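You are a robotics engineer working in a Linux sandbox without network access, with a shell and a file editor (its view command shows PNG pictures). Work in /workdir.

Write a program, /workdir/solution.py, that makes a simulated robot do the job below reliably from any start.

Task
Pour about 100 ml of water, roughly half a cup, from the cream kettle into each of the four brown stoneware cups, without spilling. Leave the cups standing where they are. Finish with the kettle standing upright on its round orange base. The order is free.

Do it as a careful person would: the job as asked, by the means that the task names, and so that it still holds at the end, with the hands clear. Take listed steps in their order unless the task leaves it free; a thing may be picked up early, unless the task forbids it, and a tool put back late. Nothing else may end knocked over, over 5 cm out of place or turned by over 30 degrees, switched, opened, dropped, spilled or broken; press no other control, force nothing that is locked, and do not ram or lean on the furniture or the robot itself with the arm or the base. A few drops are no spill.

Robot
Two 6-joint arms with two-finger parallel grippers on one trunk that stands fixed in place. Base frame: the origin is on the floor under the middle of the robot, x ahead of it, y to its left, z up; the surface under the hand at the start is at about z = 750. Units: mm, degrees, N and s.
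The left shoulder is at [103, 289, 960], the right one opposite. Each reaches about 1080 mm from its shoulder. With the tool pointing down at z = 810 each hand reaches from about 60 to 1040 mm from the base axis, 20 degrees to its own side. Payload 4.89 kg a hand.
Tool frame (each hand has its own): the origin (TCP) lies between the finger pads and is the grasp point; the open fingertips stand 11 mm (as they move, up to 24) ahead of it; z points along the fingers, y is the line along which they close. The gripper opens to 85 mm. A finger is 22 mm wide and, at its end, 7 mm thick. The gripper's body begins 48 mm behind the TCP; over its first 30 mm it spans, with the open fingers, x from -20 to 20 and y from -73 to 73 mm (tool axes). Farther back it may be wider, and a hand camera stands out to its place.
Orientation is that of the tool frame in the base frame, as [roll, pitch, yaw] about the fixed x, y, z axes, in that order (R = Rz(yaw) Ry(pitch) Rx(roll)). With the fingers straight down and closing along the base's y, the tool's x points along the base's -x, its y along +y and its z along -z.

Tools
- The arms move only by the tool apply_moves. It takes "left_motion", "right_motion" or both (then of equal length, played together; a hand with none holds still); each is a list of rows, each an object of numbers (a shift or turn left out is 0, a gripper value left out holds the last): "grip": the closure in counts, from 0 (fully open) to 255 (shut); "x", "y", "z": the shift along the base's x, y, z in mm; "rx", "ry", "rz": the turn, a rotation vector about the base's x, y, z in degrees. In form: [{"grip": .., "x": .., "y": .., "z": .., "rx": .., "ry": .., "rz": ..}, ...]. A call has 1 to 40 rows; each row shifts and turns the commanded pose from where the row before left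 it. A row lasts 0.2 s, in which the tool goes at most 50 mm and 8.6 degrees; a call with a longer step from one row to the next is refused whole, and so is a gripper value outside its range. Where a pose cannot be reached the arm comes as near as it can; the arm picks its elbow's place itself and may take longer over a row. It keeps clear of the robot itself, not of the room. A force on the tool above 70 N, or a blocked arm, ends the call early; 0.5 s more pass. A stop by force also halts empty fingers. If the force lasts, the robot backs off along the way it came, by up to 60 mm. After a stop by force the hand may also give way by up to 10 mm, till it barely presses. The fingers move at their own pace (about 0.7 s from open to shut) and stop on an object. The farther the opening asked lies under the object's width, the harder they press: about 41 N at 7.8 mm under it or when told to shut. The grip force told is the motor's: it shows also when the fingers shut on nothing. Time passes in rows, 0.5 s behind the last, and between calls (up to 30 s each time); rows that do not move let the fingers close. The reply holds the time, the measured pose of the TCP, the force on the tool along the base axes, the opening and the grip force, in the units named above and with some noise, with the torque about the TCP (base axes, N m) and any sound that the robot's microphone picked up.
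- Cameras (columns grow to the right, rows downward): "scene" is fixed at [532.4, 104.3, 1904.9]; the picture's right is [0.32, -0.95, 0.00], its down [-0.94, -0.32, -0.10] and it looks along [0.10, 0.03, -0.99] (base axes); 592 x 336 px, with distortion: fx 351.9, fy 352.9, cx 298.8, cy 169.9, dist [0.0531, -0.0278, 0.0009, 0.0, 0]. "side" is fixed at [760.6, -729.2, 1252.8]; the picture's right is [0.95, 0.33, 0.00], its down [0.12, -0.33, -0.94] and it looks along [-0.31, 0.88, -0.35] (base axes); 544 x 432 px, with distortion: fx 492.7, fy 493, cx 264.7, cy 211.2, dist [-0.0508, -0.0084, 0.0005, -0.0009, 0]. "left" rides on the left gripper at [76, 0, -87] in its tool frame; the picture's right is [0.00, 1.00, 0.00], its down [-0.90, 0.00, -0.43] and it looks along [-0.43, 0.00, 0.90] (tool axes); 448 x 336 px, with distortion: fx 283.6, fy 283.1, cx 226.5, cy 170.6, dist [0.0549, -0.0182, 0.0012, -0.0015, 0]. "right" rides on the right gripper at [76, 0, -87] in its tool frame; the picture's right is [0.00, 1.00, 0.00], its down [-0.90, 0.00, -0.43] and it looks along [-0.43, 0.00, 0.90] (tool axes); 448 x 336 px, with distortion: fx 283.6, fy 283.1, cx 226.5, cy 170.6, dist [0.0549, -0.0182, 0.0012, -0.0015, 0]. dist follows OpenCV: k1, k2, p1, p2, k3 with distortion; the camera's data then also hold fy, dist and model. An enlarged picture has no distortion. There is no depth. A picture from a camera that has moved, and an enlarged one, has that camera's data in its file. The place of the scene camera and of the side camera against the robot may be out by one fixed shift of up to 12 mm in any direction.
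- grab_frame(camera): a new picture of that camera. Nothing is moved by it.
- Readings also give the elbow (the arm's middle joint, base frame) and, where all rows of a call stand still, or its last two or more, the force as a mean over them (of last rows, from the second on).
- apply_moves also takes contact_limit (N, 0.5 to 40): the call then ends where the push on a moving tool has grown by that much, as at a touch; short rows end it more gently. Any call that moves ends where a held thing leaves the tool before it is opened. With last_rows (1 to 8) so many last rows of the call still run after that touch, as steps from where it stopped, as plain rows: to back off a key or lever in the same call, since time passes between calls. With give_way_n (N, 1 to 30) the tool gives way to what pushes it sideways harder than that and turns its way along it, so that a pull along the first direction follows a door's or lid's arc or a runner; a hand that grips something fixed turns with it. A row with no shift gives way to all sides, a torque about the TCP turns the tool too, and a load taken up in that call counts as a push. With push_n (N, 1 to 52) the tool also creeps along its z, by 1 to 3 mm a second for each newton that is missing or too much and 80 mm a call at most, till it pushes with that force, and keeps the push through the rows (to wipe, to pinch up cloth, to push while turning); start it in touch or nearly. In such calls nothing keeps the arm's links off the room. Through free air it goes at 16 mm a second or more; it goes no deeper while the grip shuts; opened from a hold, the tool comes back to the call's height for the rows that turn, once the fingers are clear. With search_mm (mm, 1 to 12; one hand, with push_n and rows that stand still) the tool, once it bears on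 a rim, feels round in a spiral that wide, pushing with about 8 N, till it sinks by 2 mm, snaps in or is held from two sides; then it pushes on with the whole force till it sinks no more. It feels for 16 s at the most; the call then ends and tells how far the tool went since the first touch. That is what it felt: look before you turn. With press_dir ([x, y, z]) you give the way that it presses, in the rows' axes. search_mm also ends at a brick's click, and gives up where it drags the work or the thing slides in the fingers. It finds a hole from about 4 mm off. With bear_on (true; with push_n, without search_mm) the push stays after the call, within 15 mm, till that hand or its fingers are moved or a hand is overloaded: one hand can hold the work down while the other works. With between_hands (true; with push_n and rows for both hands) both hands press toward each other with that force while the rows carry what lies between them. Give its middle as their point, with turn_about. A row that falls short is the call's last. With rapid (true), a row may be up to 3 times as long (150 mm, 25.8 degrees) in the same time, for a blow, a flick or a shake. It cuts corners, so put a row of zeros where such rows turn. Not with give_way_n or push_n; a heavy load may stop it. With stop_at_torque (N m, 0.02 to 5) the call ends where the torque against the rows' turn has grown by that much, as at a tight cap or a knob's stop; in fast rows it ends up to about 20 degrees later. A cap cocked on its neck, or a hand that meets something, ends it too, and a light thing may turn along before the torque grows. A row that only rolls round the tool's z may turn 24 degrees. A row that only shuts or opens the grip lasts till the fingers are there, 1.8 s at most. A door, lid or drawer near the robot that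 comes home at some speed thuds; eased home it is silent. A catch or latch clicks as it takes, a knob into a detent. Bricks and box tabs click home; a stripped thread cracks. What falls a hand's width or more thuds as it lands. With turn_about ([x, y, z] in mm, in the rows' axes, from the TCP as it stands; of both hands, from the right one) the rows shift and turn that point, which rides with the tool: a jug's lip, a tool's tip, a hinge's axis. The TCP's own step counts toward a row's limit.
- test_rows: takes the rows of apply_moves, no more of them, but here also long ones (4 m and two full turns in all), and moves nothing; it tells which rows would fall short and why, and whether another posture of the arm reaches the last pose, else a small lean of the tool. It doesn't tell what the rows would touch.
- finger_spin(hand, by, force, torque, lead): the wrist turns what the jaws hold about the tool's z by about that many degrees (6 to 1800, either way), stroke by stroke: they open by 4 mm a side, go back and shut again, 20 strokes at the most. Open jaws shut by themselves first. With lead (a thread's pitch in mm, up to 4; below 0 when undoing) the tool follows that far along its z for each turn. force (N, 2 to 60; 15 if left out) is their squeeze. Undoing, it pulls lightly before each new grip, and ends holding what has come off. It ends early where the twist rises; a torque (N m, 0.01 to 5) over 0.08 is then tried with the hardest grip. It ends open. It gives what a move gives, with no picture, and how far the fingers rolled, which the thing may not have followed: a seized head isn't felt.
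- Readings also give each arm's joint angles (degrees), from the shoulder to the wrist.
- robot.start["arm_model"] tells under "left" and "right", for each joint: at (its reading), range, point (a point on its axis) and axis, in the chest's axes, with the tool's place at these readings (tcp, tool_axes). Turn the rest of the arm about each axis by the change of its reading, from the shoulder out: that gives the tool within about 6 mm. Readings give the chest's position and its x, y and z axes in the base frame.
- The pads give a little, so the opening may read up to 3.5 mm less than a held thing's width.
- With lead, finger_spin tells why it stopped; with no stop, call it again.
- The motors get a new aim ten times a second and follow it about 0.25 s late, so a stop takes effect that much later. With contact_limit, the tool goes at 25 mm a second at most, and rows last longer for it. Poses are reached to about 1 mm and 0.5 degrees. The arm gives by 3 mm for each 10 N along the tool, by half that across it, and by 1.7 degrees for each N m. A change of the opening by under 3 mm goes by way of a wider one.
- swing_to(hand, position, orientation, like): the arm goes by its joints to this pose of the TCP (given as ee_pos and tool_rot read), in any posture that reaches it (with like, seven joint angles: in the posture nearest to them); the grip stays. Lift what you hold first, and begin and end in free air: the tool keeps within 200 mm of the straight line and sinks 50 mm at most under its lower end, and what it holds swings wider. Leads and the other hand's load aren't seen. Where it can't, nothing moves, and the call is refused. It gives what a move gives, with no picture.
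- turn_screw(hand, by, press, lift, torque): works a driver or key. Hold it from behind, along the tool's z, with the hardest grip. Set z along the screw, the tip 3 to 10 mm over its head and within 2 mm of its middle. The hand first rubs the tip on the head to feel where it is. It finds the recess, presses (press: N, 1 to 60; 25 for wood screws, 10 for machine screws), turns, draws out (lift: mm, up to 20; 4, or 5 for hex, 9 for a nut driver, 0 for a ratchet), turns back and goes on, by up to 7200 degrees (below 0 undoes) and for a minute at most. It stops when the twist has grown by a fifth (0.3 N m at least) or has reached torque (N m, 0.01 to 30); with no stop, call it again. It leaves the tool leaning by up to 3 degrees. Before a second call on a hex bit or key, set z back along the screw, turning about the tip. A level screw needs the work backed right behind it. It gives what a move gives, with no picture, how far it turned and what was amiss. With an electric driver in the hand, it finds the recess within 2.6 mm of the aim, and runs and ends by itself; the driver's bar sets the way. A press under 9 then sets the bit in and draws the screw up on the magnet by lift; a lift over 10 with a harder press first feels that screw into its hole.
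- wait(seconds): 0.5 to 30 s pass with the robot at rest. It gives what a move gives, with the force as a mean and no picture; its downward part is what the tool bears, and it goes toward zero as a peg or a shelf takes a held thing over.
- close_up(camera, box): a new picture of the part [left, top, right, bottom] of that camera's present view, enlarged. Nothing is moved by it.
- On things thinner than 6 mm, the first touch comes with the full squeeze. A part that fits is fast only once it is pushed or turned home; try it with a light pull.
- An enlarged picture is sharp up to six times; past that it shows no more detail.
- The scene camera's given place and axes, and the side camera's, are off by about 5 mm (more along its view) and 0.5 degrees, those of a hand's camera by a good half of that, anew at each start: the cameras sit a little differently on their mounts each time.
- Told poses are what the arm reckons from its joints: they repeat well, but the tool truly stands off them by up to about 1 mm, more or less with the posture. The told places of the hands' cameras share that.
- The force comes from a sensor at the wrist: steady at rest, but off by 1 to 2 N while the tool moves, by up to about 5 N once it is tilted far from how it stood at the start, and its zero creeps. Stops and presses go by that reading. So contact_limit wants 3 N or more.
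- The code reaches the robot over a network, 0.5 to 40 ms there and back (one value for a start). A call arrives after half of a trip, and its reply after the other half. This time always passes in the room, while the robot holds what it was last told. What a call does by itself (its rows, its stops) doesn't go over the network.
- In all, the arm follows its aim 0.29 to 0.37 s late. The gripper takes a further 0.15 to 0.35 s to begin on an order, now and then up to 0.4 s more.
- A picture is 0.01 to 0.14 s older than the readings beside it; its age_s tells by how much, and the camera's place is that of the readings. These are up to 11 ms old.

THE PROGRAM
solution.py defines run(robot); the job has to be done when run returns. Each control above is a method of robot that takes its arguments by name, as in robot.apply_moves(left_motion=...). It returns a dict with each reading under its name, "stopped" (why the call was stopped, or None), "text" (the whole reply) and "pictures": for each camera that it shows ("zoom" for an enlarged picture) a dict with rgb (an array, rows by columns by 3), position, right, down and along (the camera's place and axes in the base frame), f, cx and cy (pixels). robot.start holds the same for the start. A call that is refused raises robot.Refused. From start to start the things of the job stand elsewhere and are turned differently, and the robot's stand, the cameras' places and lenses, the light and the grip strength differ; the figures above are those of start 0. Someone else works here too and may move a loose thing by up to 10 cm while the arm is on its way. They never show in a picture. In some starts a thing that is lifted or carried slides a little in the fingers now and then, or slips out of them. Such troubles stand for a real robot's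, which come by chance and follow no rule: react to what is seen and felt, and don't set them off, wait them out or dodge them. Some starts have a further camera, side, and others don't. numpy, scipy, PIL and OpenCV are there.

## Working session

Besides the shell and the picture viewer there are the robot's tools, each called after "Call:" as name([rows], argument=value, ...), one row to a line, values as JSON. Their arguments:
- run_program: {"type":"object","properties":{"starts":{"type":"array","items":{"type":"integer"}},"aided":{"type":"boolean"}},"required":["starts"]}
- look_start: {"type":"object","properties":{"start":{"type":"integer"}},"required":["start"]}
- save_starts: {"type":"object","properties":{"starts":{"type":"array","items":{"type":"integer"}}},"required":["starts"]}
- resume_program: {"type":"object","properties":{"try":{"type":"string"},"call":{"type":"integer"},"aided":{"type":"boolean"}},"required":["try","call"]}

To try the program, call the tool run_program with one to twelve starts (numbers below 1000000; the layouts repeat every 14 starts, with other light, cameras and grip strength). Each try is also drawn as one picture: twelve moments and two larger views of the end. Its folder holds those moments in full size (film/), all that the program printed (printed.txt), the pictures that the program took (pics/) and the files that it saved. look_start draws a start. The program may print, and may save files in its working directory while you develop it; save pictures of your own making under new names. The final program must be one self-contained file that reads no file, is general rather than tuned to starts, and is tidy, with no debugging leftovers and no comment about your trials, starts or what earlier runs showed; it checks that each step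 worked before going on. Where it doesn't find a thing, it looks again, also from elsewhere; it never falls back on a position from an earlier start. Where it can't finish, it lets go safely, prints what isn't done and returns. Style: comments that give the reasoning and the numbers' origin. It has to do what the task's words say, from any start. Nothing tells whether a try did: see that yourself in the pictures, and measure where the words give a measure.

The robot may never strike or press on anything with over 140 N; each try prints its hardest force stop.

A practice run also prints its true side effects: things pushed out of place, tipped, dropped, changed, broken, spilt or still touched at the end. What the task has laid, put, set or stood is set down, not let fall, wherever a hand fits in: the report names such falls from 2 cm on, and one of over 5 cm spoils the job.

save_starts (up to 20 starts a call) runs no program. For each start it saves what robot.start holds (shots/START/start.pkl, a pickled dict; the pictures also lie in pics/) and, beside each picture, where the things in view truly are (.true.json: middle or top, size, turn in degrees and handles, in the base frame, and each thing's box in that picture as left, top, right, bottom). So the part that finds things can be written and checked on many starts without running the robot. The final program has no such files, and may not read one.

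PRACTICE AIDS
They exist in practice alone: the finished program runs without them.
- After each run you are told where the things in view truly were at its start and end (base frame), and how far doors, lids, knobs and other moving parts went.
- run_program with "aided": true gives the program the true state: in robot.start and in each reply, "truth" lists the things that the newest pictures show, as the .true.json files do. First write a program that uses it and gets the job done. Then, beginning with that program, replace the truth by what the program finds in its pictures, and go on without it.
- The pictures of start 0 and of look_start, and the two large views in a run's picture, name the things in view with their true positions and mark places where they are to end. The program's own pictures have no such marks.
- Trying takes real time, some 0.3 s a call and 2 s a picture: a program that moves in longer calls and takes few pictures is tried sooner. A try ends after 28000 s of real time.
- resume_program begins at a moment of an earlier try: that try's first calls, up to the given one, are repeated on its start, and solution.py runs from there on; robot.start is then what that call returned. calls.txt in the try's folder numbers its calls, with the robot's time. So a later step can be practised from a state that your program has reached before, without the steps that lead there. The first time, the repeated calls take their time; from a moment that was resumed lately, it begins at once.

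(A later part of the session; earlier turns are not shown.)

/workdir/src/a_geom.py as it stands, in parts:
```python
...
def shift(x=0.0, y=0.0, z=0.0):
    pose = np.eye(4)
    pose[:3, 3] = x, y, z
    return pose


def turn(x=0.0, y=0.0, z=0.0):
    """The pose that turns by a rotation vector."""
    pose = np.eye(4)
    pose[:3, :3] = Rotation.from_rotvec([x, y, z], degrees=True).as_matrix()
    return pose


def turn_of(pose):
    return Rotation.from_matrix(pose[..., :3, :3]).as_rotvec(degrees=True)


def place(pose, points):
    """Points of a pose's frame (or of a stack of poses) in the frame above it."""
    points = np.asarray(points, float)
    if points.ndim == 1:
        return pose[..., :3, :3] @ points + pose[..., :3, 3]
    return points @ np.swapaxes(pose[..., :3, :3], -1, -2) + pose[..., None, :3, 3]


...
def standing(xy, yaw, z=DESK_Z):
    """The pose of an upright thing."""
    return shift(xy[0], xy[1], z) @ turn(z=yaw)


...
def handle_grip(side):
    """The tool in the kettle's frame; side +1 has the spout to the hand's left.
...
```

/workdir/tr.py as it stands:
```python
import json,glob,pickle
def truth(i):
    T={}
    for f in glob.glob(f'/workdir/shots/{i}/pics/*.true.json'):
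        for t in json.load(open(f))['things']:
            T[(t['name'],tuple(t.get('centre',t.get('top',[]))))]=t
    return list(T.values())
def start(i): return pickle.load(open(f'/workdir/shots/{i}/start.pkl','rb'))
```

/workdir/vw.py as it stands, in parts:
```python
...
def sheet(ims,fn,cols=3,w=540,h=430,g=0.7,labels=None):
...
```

View /workdir/v/a.png

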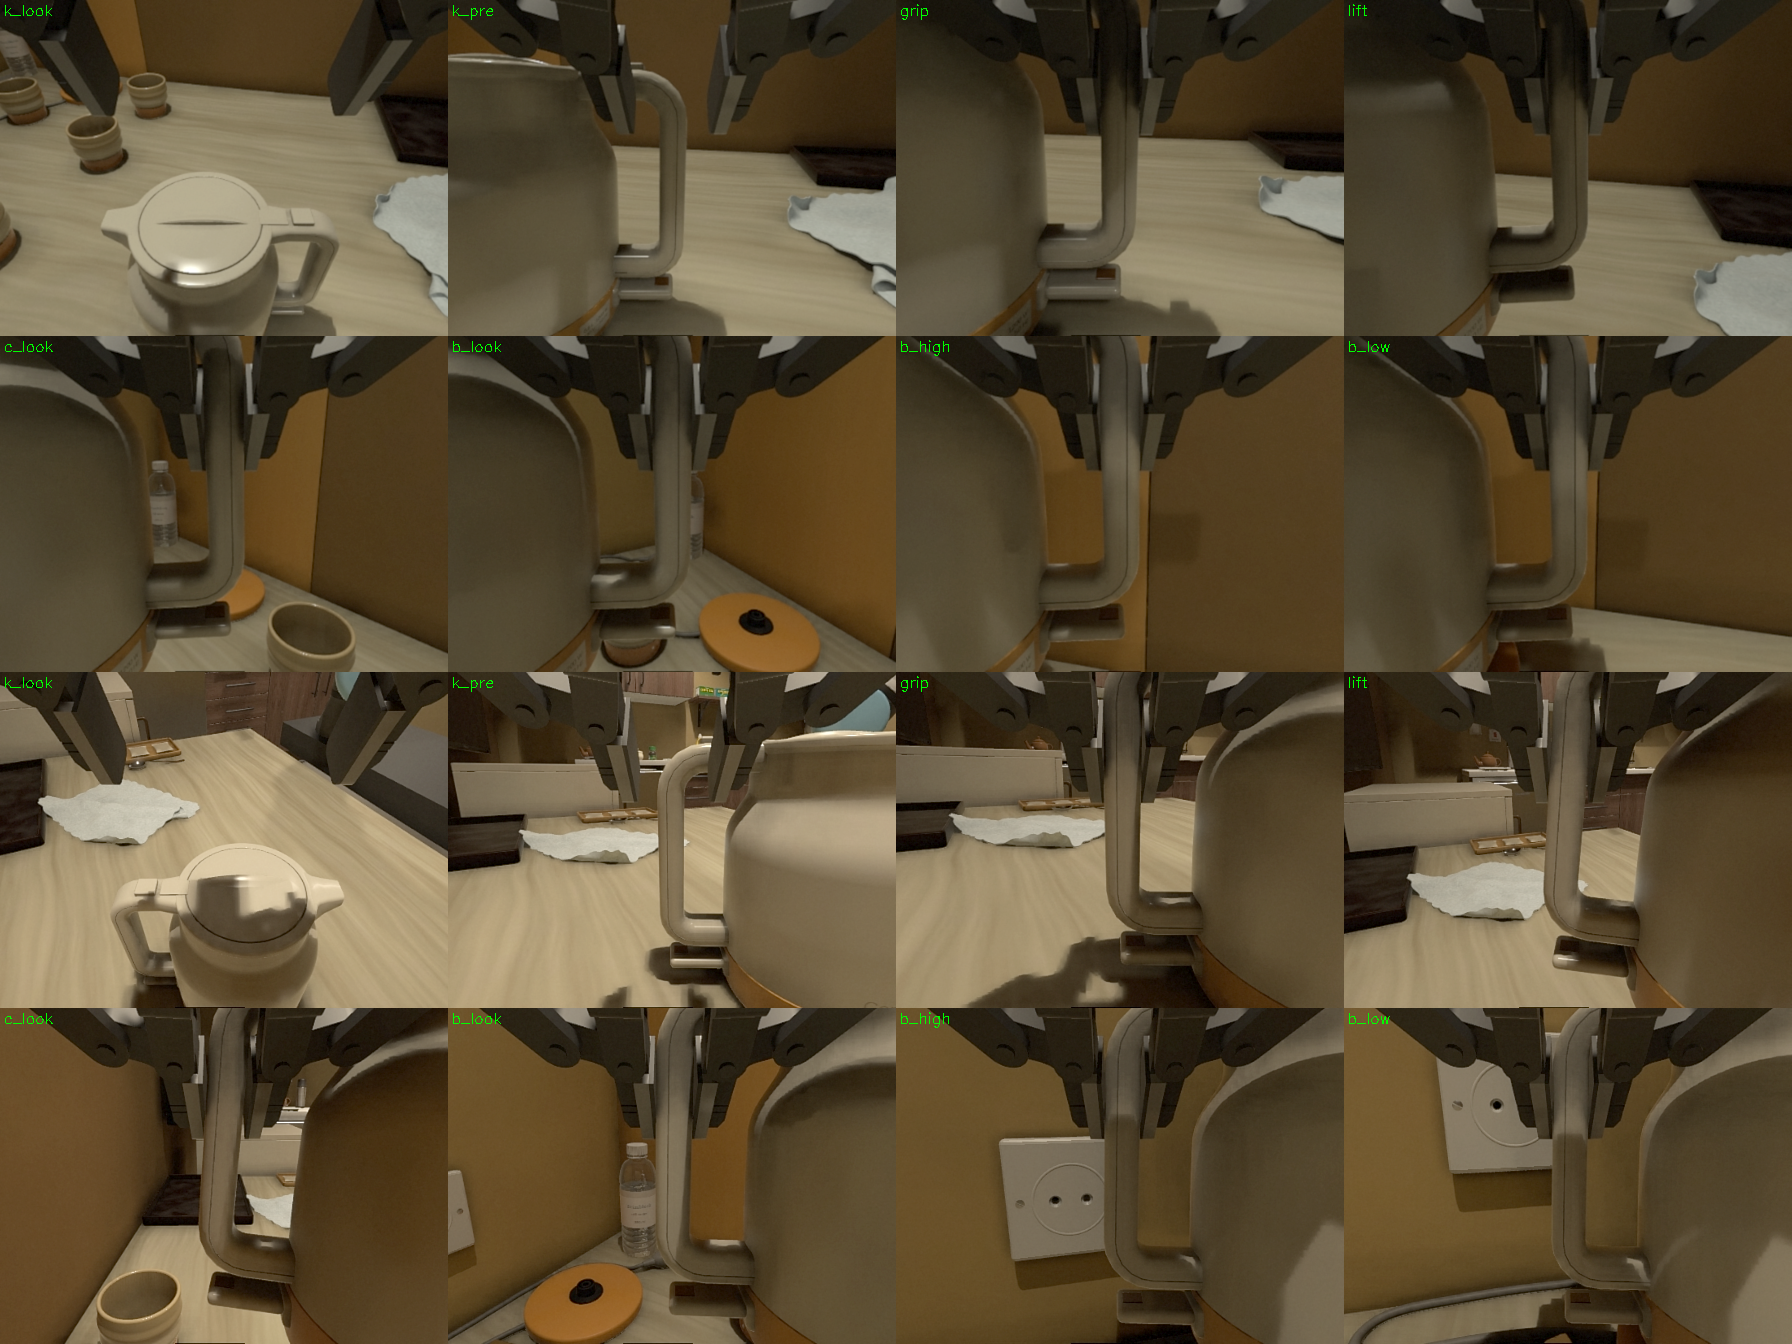

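```bash
cd /workdir; cat > an.py <<'E'
from t1 import *
import pickle
def truepose(rep):
    T={t['name']:t for t in rep['truth']}
    if 'electric kettle' not in T: return None
    pts=[];dirs=[];k=T['electric kettle']
    pts+=[((-15.7,0,73.6),k['centre']),((-94.3,0,88),k['handles'][0])]
    if 'kettle lid' in T: l=T['kettle lid']; pts+=[((0,0,146),l['centre']),((-60.5,0,148),l['pivot'])]; dirs+=[((0,-1,0),l['axis'])]
    if 'kettle lid button' in T: l=T['kettle lid button']; pts+=[((-72,0,148),l['centre'])]; dirs+=[((0,0,-1),l['axis'])]
    if 'kettle switch' in T: l=T['kettle switch']; pts+=[((-78,0,15),l['centre']),((-54,0,15),l['pivot']),((-89,0,19),l['handles'][0])]; dirs+=[((0,-1,0),l['axis'])]
    K0=standing(k['centre'],k['yaw']+180,k['centre'][2]-73)
    f=lambda x:shift(*x[:3])@K0@turn(*x[3:])
    def res(x):
        K=f(x); return np.concatenate([place(K,a)-b for a,b in pts]+[100*(K[:3,:3]@a-b) for a,b in dirs]+[[1.5*(np.degrees(np.arccos(min(1,K[2,2])))-k['tilt'])]])
    return f(least_squares(res,[0,0,0,0.1,k['tilt'],0]).x),len(pts)
def toolpose(rep,h='left'):
    P=shift(*rep[h+'_ee_pos']); P[:3,:3]=Rotation.from_euler('xyz',rep[h+'_tool_rot'],degrees=True).as_matrix(); return P
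if __name__=='__main__':
  for r,s in ((1,1),(3,-1)):
    for p in pickle.load(open(f'runs/007_start{r}/e.pkl','rb')):
        if p['tag'][:2] in('c_','b_','gr','li') and p['tag'] not in('c_0','b_lookz') or 'pour' in p['tag']:
            t=truepose(p['rep'])
            if t is None: continue
            D=np.linalg.inv(toolpose(p['rep'])@np.linalg.inv(handle_grip(s)))@t[0]
            print(r,p['tag'],p['rep']['time_s'],t[1],(place(D,(-94,0,106))-(-94,0,106)).round(1),turn_of(D).round(1),p['rep']['left_grip_width'])
E
python3 an.py;  python3 -c "
import pickle;from vw import *
ims=[];lab=[]
for r in (1,3):
  o=pickle.load(open(f'runs/007_start{r}/e.pkl','rb'))
  for p in o:
    if p['tag'][:2]=='c_' and p['tag']!='c_look': ims.append(p['rgb'][::-1,::-1]);lab.append(p['tag'])
sheet(ims,'v/a.png',4,448,336,labels=lab)
"
```

```text
Traceback (most recent call last):
  File "/workdir/an.py", line 24, in <module>
    D=np.linalg.inv(toolpose(p['rep'])@np.linalg.inv(handle_grip(s)))@t[0]
                    ~~~~~~~~^^^^^^^^^^
  File "/workdir/an.py", line 17, in toolpose
    P=shift(*rep[h+'_ee_pos']); P[:3,:3]=Rotation.from_euler('xyz',rep[h+'_tool_rot'],degrees=True).as_matrix(); return P
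             ~~~^^^^^^^^^^^^^
KeyError: 'left_ee_pos'
```

View /workdir/v/a.png

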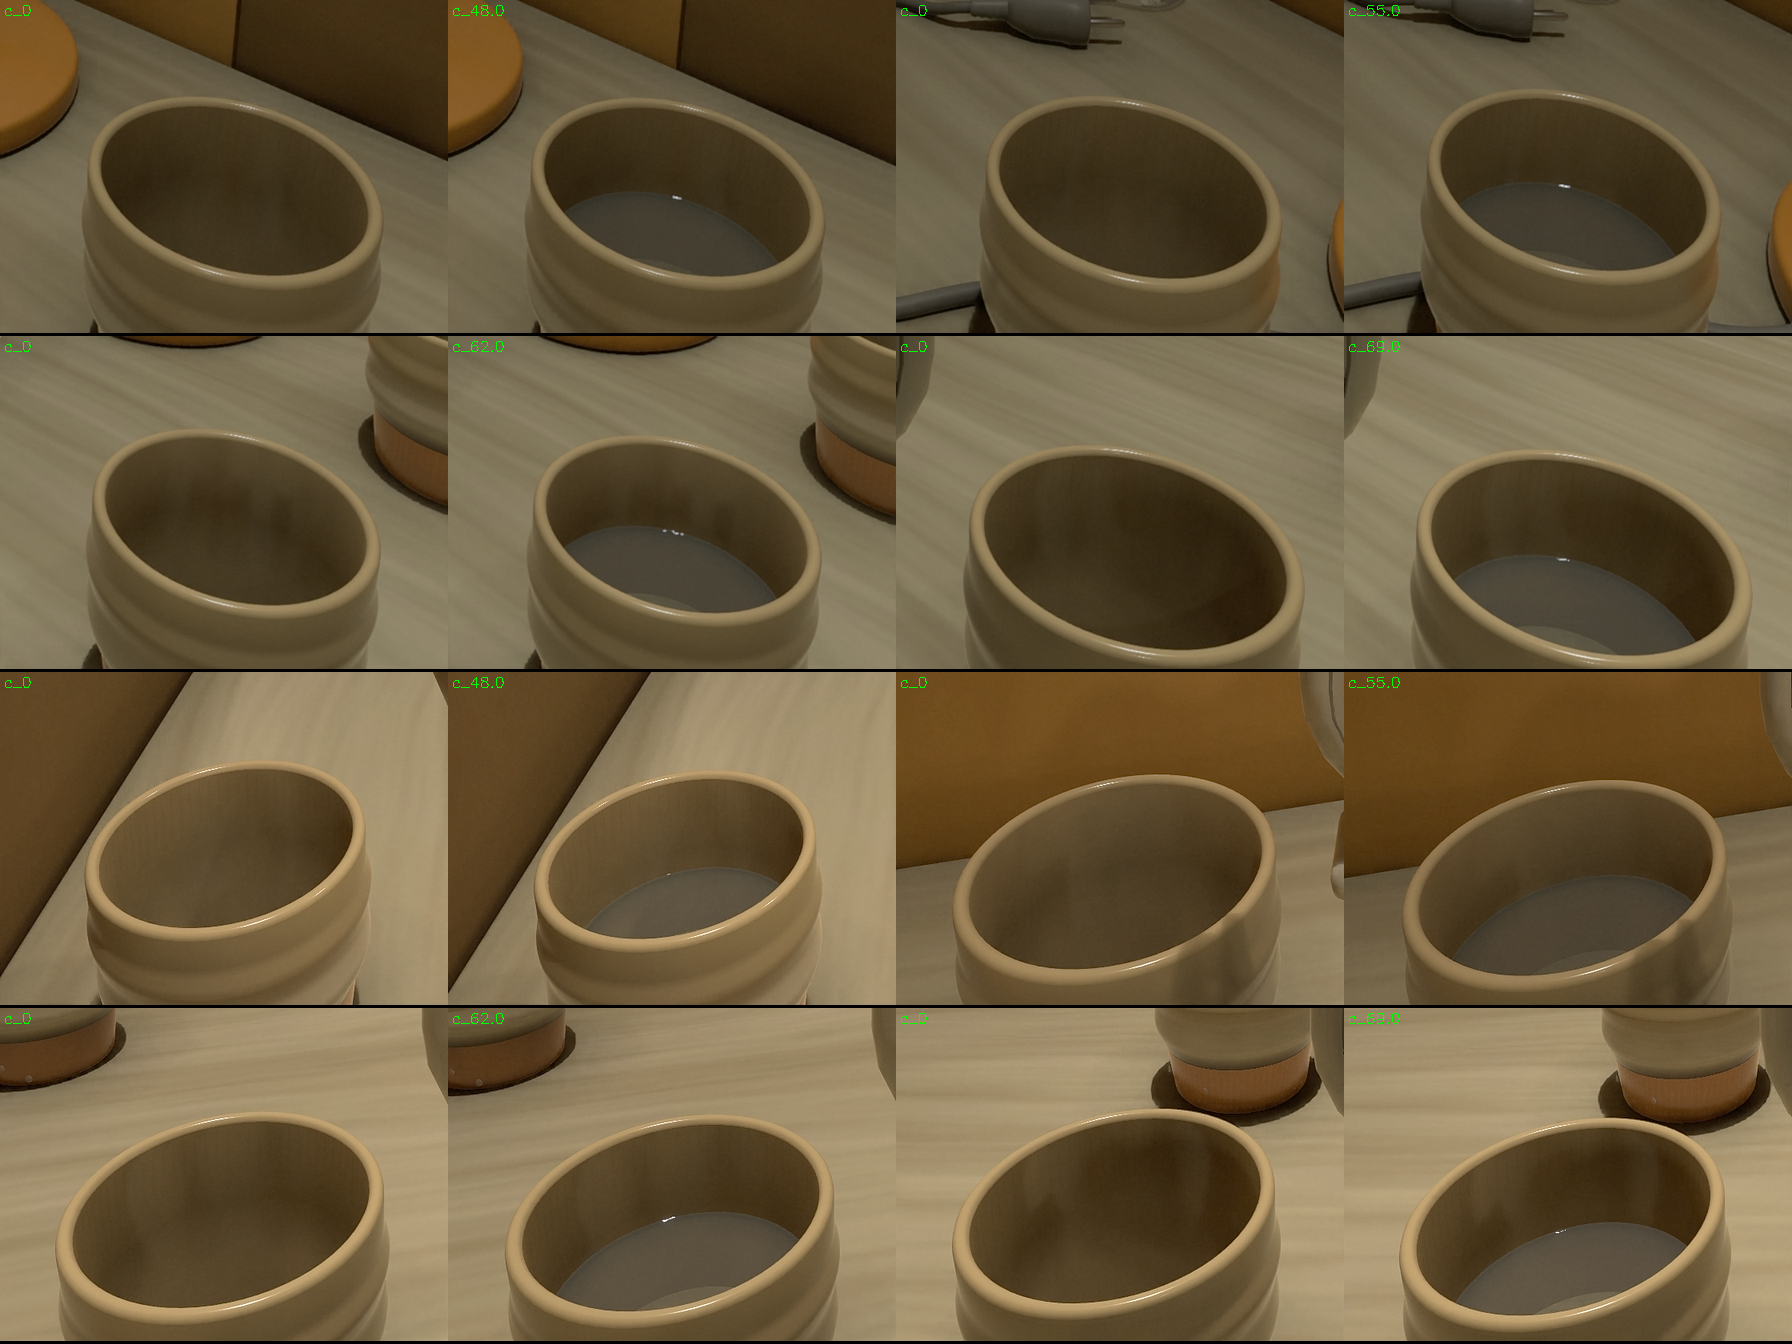

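```bash
cd /workdir && ls && cat src/a_geom.py src/c_arm.py
```

```text
an.py
e1.py
e2.py
e3.py
e4.py
e5.py
lib0.py
pics
runs
shots
solution.py
src
start0
t1.py
t2.py
tr.py
v
vw.py
"""Pour 100 ml from the kettle into each of four cups, then stand it on its base.

The kettle is too wide for the jaws, and a pinch on the sides of its handle cannot
bear its moment (13 N at 94 mm).  So the hand comes from the side, with one finger
through the handle's loop, and the pads' edges carry the moment.  What stays in a
tilted kettle depends on the tilt alone, so portions are dosed by angle; the water
line, seen by the hand's camera, checks each portion and corrects the next.

Units: mm, degrees, N, ml.  Poses are 4 x 4 matrices in the robot's base frame.
"""
import itertools

import cv2
import numpy as np
from scipy import ndimage
from scipy.optimize import least_squares
from scipy.spatial.transform import Rotation

DESK_Z = 750.0                      # given with the robot
CUP_COUNT, PORTION = 4, 100.0       # given with the task

# Sizes of the things, measured in enlarged pictures.  The kettle's frame has its
# origin in the middle of its foot, x toward the spout and z up.
BODY_R, NECK_R, SEAM_R, LID_Z = 61.0, 50.0, 43.5, 147.0
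LIP = np.array([70.0, 0.0, 136.0])  # where the water leaves the spout
BAR_X = -94.0                       # the handle's upright bar, 16 thick and 22 wide
CUP_R, CUP_H = 38.0, 71.0
BASE_R, BASE_H, POST_H = 69.0, 16.0, 13.0
CLUTTER_H = 30.0                    # phone, cord, cloth and the like are no higher
CARRY_Z = DESK_Z + CUP_H + 30.0     # a carried kettle's foot passes over the cups


class Trouble(Exception):
    """A step did not work; the text says which."""


# ---------------------------------------------------------------- geometry

def shift(x=0.0, y=0.0, z=0.0):
    pose = np.eye(4)
    pose[:3, 3] = x, y, z
    return pose


def turn(x=0.0, y=0.0, z=0.0):
    """The pose that turns by a rotation vector."""
    pose = np.eye(4)
    pose[:3, :3] = Rotation.from_rotvec([x, y, z], degrees=True).as_matrix()
    return pose


def turn_of(pose):
    return Rotation.from_matrix(pose[..., :3, :3]).as_rotvec(degrees=True)


def place(pose, points):
    """Points of a pose's frame (or of a stack of poses) in the frame above it."""
    points = np.asarray(points, float)
    if points.ndim == 1:
        return pose[..., :3, :3] @ points + pose[..., :3, 3]
    return points @ np.swapaxes(pose[..., :3, :3], -1, -2) + pose[..., None, :3, 3]


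def bearing(vector):
    return np.degrees(np.arctan2(vector[1], vector[0]))


def length(vectors):
    return np.linalg.norm(vectors, axis=-1)


def circle(radius, z, count):
    angle = np.linspace(0, 2 * np.pi, count, endpoint=False)
    return np.column_stack([radius * np.cos(angle), radius * np.sin(angle), np.full(count, z)])


def standing(xy, yaw, z=DESK_Z):
    """The pose of an upright thing."""
    return shift(xy[0], xy[1], z) @ turn(z=yaw)


def hand_facing(heading, pitch):
    """The tool turned toward `heading` and `pitch` under the level, camera underneath."""
    return turn(z=heading) @ turn(y=90 + pitch)


def handle_grip(side):
    """The tool in the kettle's frame; side +1 has the spout to the hand's left.

    At 40 degrees the pads cross the bar over 29 mm, lever enough for the kettle's
    moment, the wrist stays above the cups and the knuckle just clears the neck.
    At this height the inner finger passes right under the handle's top.
    """
    return shift(BAR_X, 6.0 * side, 106.0) @ hand_facing(-90 * side, 40.0)


# ---------------------------------------------------------------- the room and the arms

# The kettle's hull as points: foot, belly, shoulder, top, spout and handle.
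HULL = np.vstack([circle(BODY_R, z, 16) for z in (0, 33, 66, 100)]
                 + [circle(NECK_R, LID_Z, 8), [LIP, (-102, 0, 140), (-102, 0, 30), (-90, 0, 12)]])
# The hand as balls (x, y, z in the tool's frame, radius): fingers, knuckles, body, camera.
HAND = np.array([(0, 18, 8, 18), (0, -18, 8, 18), (0, 45, -50, 30), (0, -45, -50, 30),
                 (0, 0, -100, 50), (-30, 0, -130, 45), (0, 0, -170, 50), (82, 0, -100, 18)], float)


class Room:
    """What stands in the way, as far as it has been seen."""

    def __init__(self, far_wall, left_wall):
        self.far_wall, self.left_wall = far_wall, left_wall
        self.cups = []
        self.kettle = None          # its pose while it stands free
        self.bare = None            # function: distance from the nearest clutter

    def gap(self, points, low=True):
        """Distance of points from walls and tall things; with `low`, from all else too."""
        xy, z = points[..., :2], points[..., 2]

        def pillar(centre, radius, height):
            out, up = length(xy - centre) - radius, z - DESK_Z - height
            return np.where((out > 0) & (up > 0), np.hypot(out, up), np.maximum(out, up))

        # Sockets and switches stand 10 out of the side wall.  The corner is kept
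        # clear as a whole: it is too dark there to outline the clear bottle in it.
        gaps = [self.far_wall - xy[..., 0], self.left_wall - xy[..., 1],
                pillar((self.far_wall - 40, self.left_wall - 65), 35, 190)]
        gaps += [pillar(cup, CUP_R, CUP_H) for cup in self.cups]
        if self.kettle is not None:
            gaps.append(pillar(self.kettle[:2, 3], 105, LID_Z + 5))
        if low:
            gaps.append(z - DESK_Z)
            if self.bare:
                gaps.append(np.maximum(self.bare(xy), z - DESK_Z - CLUTTER_H))
        return np.min(gaps, axis=0)


def timed(poses, step, swing):
    """Resamples a finely drawn path to rows of at most `step` mm and `swing` degrees.

    The speed rises and falls over four rows, so that the water does not slop.
    """
    spots, turns = poses[:, :3, 3], turn_of(poses[1:] @ np.linalg.inv(poses[:-1]))
    cost = np.maximum(length(np.diff(spots, axis=0)) / step, length(turns) / swing)
    clock = np.concatenate([[0], np.cumsum(cost + 1e-9)])
    pace = np.cumsum(np.convolve(np.ones(int(np.ceil(clock[-1]))), np.ones(4)))
    rows = []
    for at in np.interp(pace / pace[-1] * clock[-1], clock, np.arange(len(poses))):
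        i = min(int(at), len(poses) - 2)
        pose = turn(*turns[i] * (at - i)) @ poses[i]
        pose[:3, 3] = spots[i] + (spots[i + 1] - spots[i]) * (at - i)
        rows.append(pose)
    return np.array(rows)


def between(start, end, count=8):
    """The straight path from one pose to another."""
    rotation = turn_of(end @ np.linalg.inv(start))
    poses = np.array([turn(*rotation * t) @ start for t in np.linspace(0, 1, count)])
    poses[:, :3, 3] = np.linspace(start[:3, 3], end[:3, 3], count)
    return poses


class Arm:
    """One arm: what it can reach, and its motions."""

    # Link lengths, from the joints' points in robot.start["arm_model"].
    UPPER, FORE, ASIDE, WRIST, TOOL = 425.0, 392.0, 134.0, 100.0, 242.0

    def __init__(self, robot, name):
        self.robot, self.name = robot, name
        self.inward = -1 if name == "left" else 1       # the arms mirror each other
        model = robot.start["arm_model"][name]
        self.foot = np.add(robot.start["chest position"], model["point"][0])
        self.limits = np.delete(np.array(model["range"]), 2, axis=0)    # joint 3 is a blank
        self.reply = robot.start
        self.aim = self.pose()      # the commanded pose, from which rows count
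        self.load = None            # the kettle's pose in the tool's frame while it is held
        self.room = None

    def read(self, what):
        return np.array(self.reply[f"{self.name}_{what}"], float)

    def pose(self):
        pose = shift(*self.read("ee_pos"))
        pose[:3, :3] = Rotation.from_euler("xyz", self.read("tool_rot"), degrees=True).as_matrix()
        return pose

    def posture(self, poses):
        """Joint angles (elbow up, as at the start), spare reach and the links as balls."""
        tool_x, tool_z = poses[:, :3, 0], poses[:, :3, 2]
        wrist = poses[:, :3, 3] - self.TOOL * tool_z
        span = wrist - self.foot
        away = np.maximum(length(span[:, :2]), self.ASIDE + 1)
        pan = np.arctan2(span[:, 1], span[:, 0]) - np.arcsin(self.inward * self.ASIDE / away)
        out = np.column_stack([np.cos(pan), np.sin(pan), 0 * pan])
        up = np.array([0.0, 0.0, 1.0])
        across = np.cross(up, out)
        link = np.cross(tool_z, across)
        link /= length(link)[:, None] + 1e-9
        r, h = np.sum((span - self.WRIST * link) * out, 1), span[:, 2] - self.WRIST * link[:, 2]
        bend = np.arccos(np.clip((r * r + h * h - self.UPPER ** 2 - self.FORE ** 2)
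                                 / (2 * self.UPPER * self.FORE), -1, 1))
        lean = np.arctan2(r, h) - np.arctan2(self.FORE * np.sin(bend),
                                             self.UPPER + self.FORE * np.cos(bend))
        nod = lean + bend + np.arctan2(link[:, 2], np.sum(link * out, 1))
        sway = np.arccos(np.clip(self.inward * np.sum(tool_z * across, 1), -1, 1))
        roll = np.arctan2(np.sum(np.cross(tool_x, link) * tool_z, 1), -np.sum(link * tool_x, 1))
        joints = np.column_stack([self.inward * pan, lean, bend, nod, sway, self.inward * roll])
        elbow = self.foot + self.UPPER * (out * np.sin(lean)[:, None] + up * np.cos(lean)[:, None])
        end = self.foot + out * r[:, None] + up * h[:, None]
        balls = np.stack([elbow, (elbow + end) / 2, end, wrist - 1.15 * self.WRIST * link,
                          wrist - 15 * tool_z], axis=1)
        return np.degrees(joints), self.UPPER + self.FORE - np.hypot(r, h), balls

    def margin(self, poses, load=None, low=True):
        """The least room to spare along a path, in mm; under 0 it cannot be played."""
        poses = np.asarray(poses)
        joints, reach, balls = self.posture(poses)
        if np.any(np.abs(np.diff(joints[:, 5])) > 180):     # the last joint would pass its stop
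            return -np.inf
        spare = np.minimum(joints - self.limits[:, 0], self.limits[:, 1] - joints)
        # A degree of a joint counts as 4 mm.  The links are 60 in radius, and they
        # and the hand keep 15 off things, which covers the scene camera's error.
        margins = [4 * (spare.min() - 2), reach.min() - 6, self.room.gap(balls).min() - 60 - 15,
                   (self.room.gap(place(poses, HAND[:, :3])) - HAND[:, 3]).min() - 15]
        if load is not None:
            margins.append(self.room.gap(place(poses @ load, HULL), low).min() - 5)
        return min(margins)

    def routes(self, goal):
        """Smooth paths to a pose, direct or by a waypoint, turning either way round."""
        start = self.aim
        pivot = np.zeros(3) if self.load is None else place(self.load, (0, 0, 0))
        first, last = place(start, pivot), place(goal, pivot)
        yaw = (bearing(goal[:, 1]) - bearing(start[:, 1]) + 180) % 360 - 180
        rest = turn_of(np.linalg.inv(turn(z=yaw) @ start) @ goal)
        top = max(first[2], last[2])
        vias = [((first + last) / 2, 0.5, 0.5)]
        for x, y, rise, shares in itertools.product(
                (450, 570, 690), (150, 300, 450), (0, 100),
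                ((0.5, 0.5), (0.15, 0.85), (0, 0.6), (0.4, 1), (0, 1))):
            vias.append(((x, self.foot[1] + self.inward * y, top + rise), *shares))
        for (via, early, late), spin in itertools.product(vias, (yaw, yaw - np.copysign(360, yaw))):
            knots = np.array([(*first, 0), (*via, early), (*via, late), (*last, 1)])
            legs = np.maximum(length(np.diff(knots[:, :3], axis=0)), 5 * abs(spin) * np.diff(knots[:, 3]))
            yield legs.sum(), (knots, legs, spin, rest, pivot)

    def draw(self, knots, legs, spin, rest, pivot):
        """The poses along one of the routes."""
        clock = np.concatenate([[0], np.cumsum(legs + 1e-6)])
        at = np.linspace(-0.07, 1.07, 72) * clock[-1]
        line = np.column_stack([np.interp(at, clock, column) for column in knots.T])
        line = ndimage.uniform_filter1d(line, 9, axis=0, mode="nearest")    # rounds the corners
        poses = np.tile(np.eye(4), (len(line), 1, 1))
        poses[:, :3, :3] = (Rotation.from_rotvec(line[:, 3:] * (0, 0, spin), degrees=True).as_matrix()
                            @ self.aim[:3, :3]
                            @ Rotation.from_rotvec(line[:, 3:] * rest, degrees=True).as_matrix())
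        poses[:, :3, 3] = line[:, :3] - poses[:, :3, :3] @ pivot
        return poses

    def route(self, goal):
        """The shortest path to a pose that is no tighter than its ends, or None."""
        need = min(10, self.margin([self.aim], self.load) - 3, self.margin([goal], self.load) - 3)
        for _, way in sorted(self.routes(goal), key=lambda found: found[0]):
            poses = self.draw(*way)
            if self.margin(poses, self.load) >= need:
                return poses
        return None

    def travel(self, goal):
        poses = self.route(goal)
        if poses is None:
            raise Trouble("there is no free way for the arm")
        self.follow(timed(poses, *((48, 8.4) if self.load is None else (35, 7))))

    def play(self, poses, **options):
        """Plays one row for each pose; gives the reason if it was stopped on the way."""
        for begin in range(0, len(poses), 40):
            rows = []
            for pose in poses[begin:begin + 40]:
                step = *(pose[:3, 3] - self.aim[:3, 3]), *turn_of(pose @ np.linalg.inv(self.aim))
                rows.append(dict(zip(("x", "y", "z", "rx", "ry", "rz"), map(float, step))))
                self.aim = pose
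            self.reply = self.robot.apply_moves(**{f"{self.name}_motion": rows}, **options)
            if self.reply["stopped"]:
                self.aim = self.pose()
                return self.reply["stopped"]
        return None

    def follow(self, poses):
        stopped = self.play(poses)
        if stopped:
            raise Trouble(stopped)

    def line(self, goal, step, swing=5):
        self.follow(timed(between(self.aim, goal), step, swing))

    def jaws(self, closure):
        self.reply = self.robot.apply_moves(**{f"{self.name}_motion": [{"grip": closure}]})

    def borne(self, seconds=1.0):
        """The downward force on the tool at rest; the sensor's zero creeps by 0.1 N in 5 s."""
        self.reply = self.robot.wait(seconds=seconds)
        return -self.read("mean force")[2]
```

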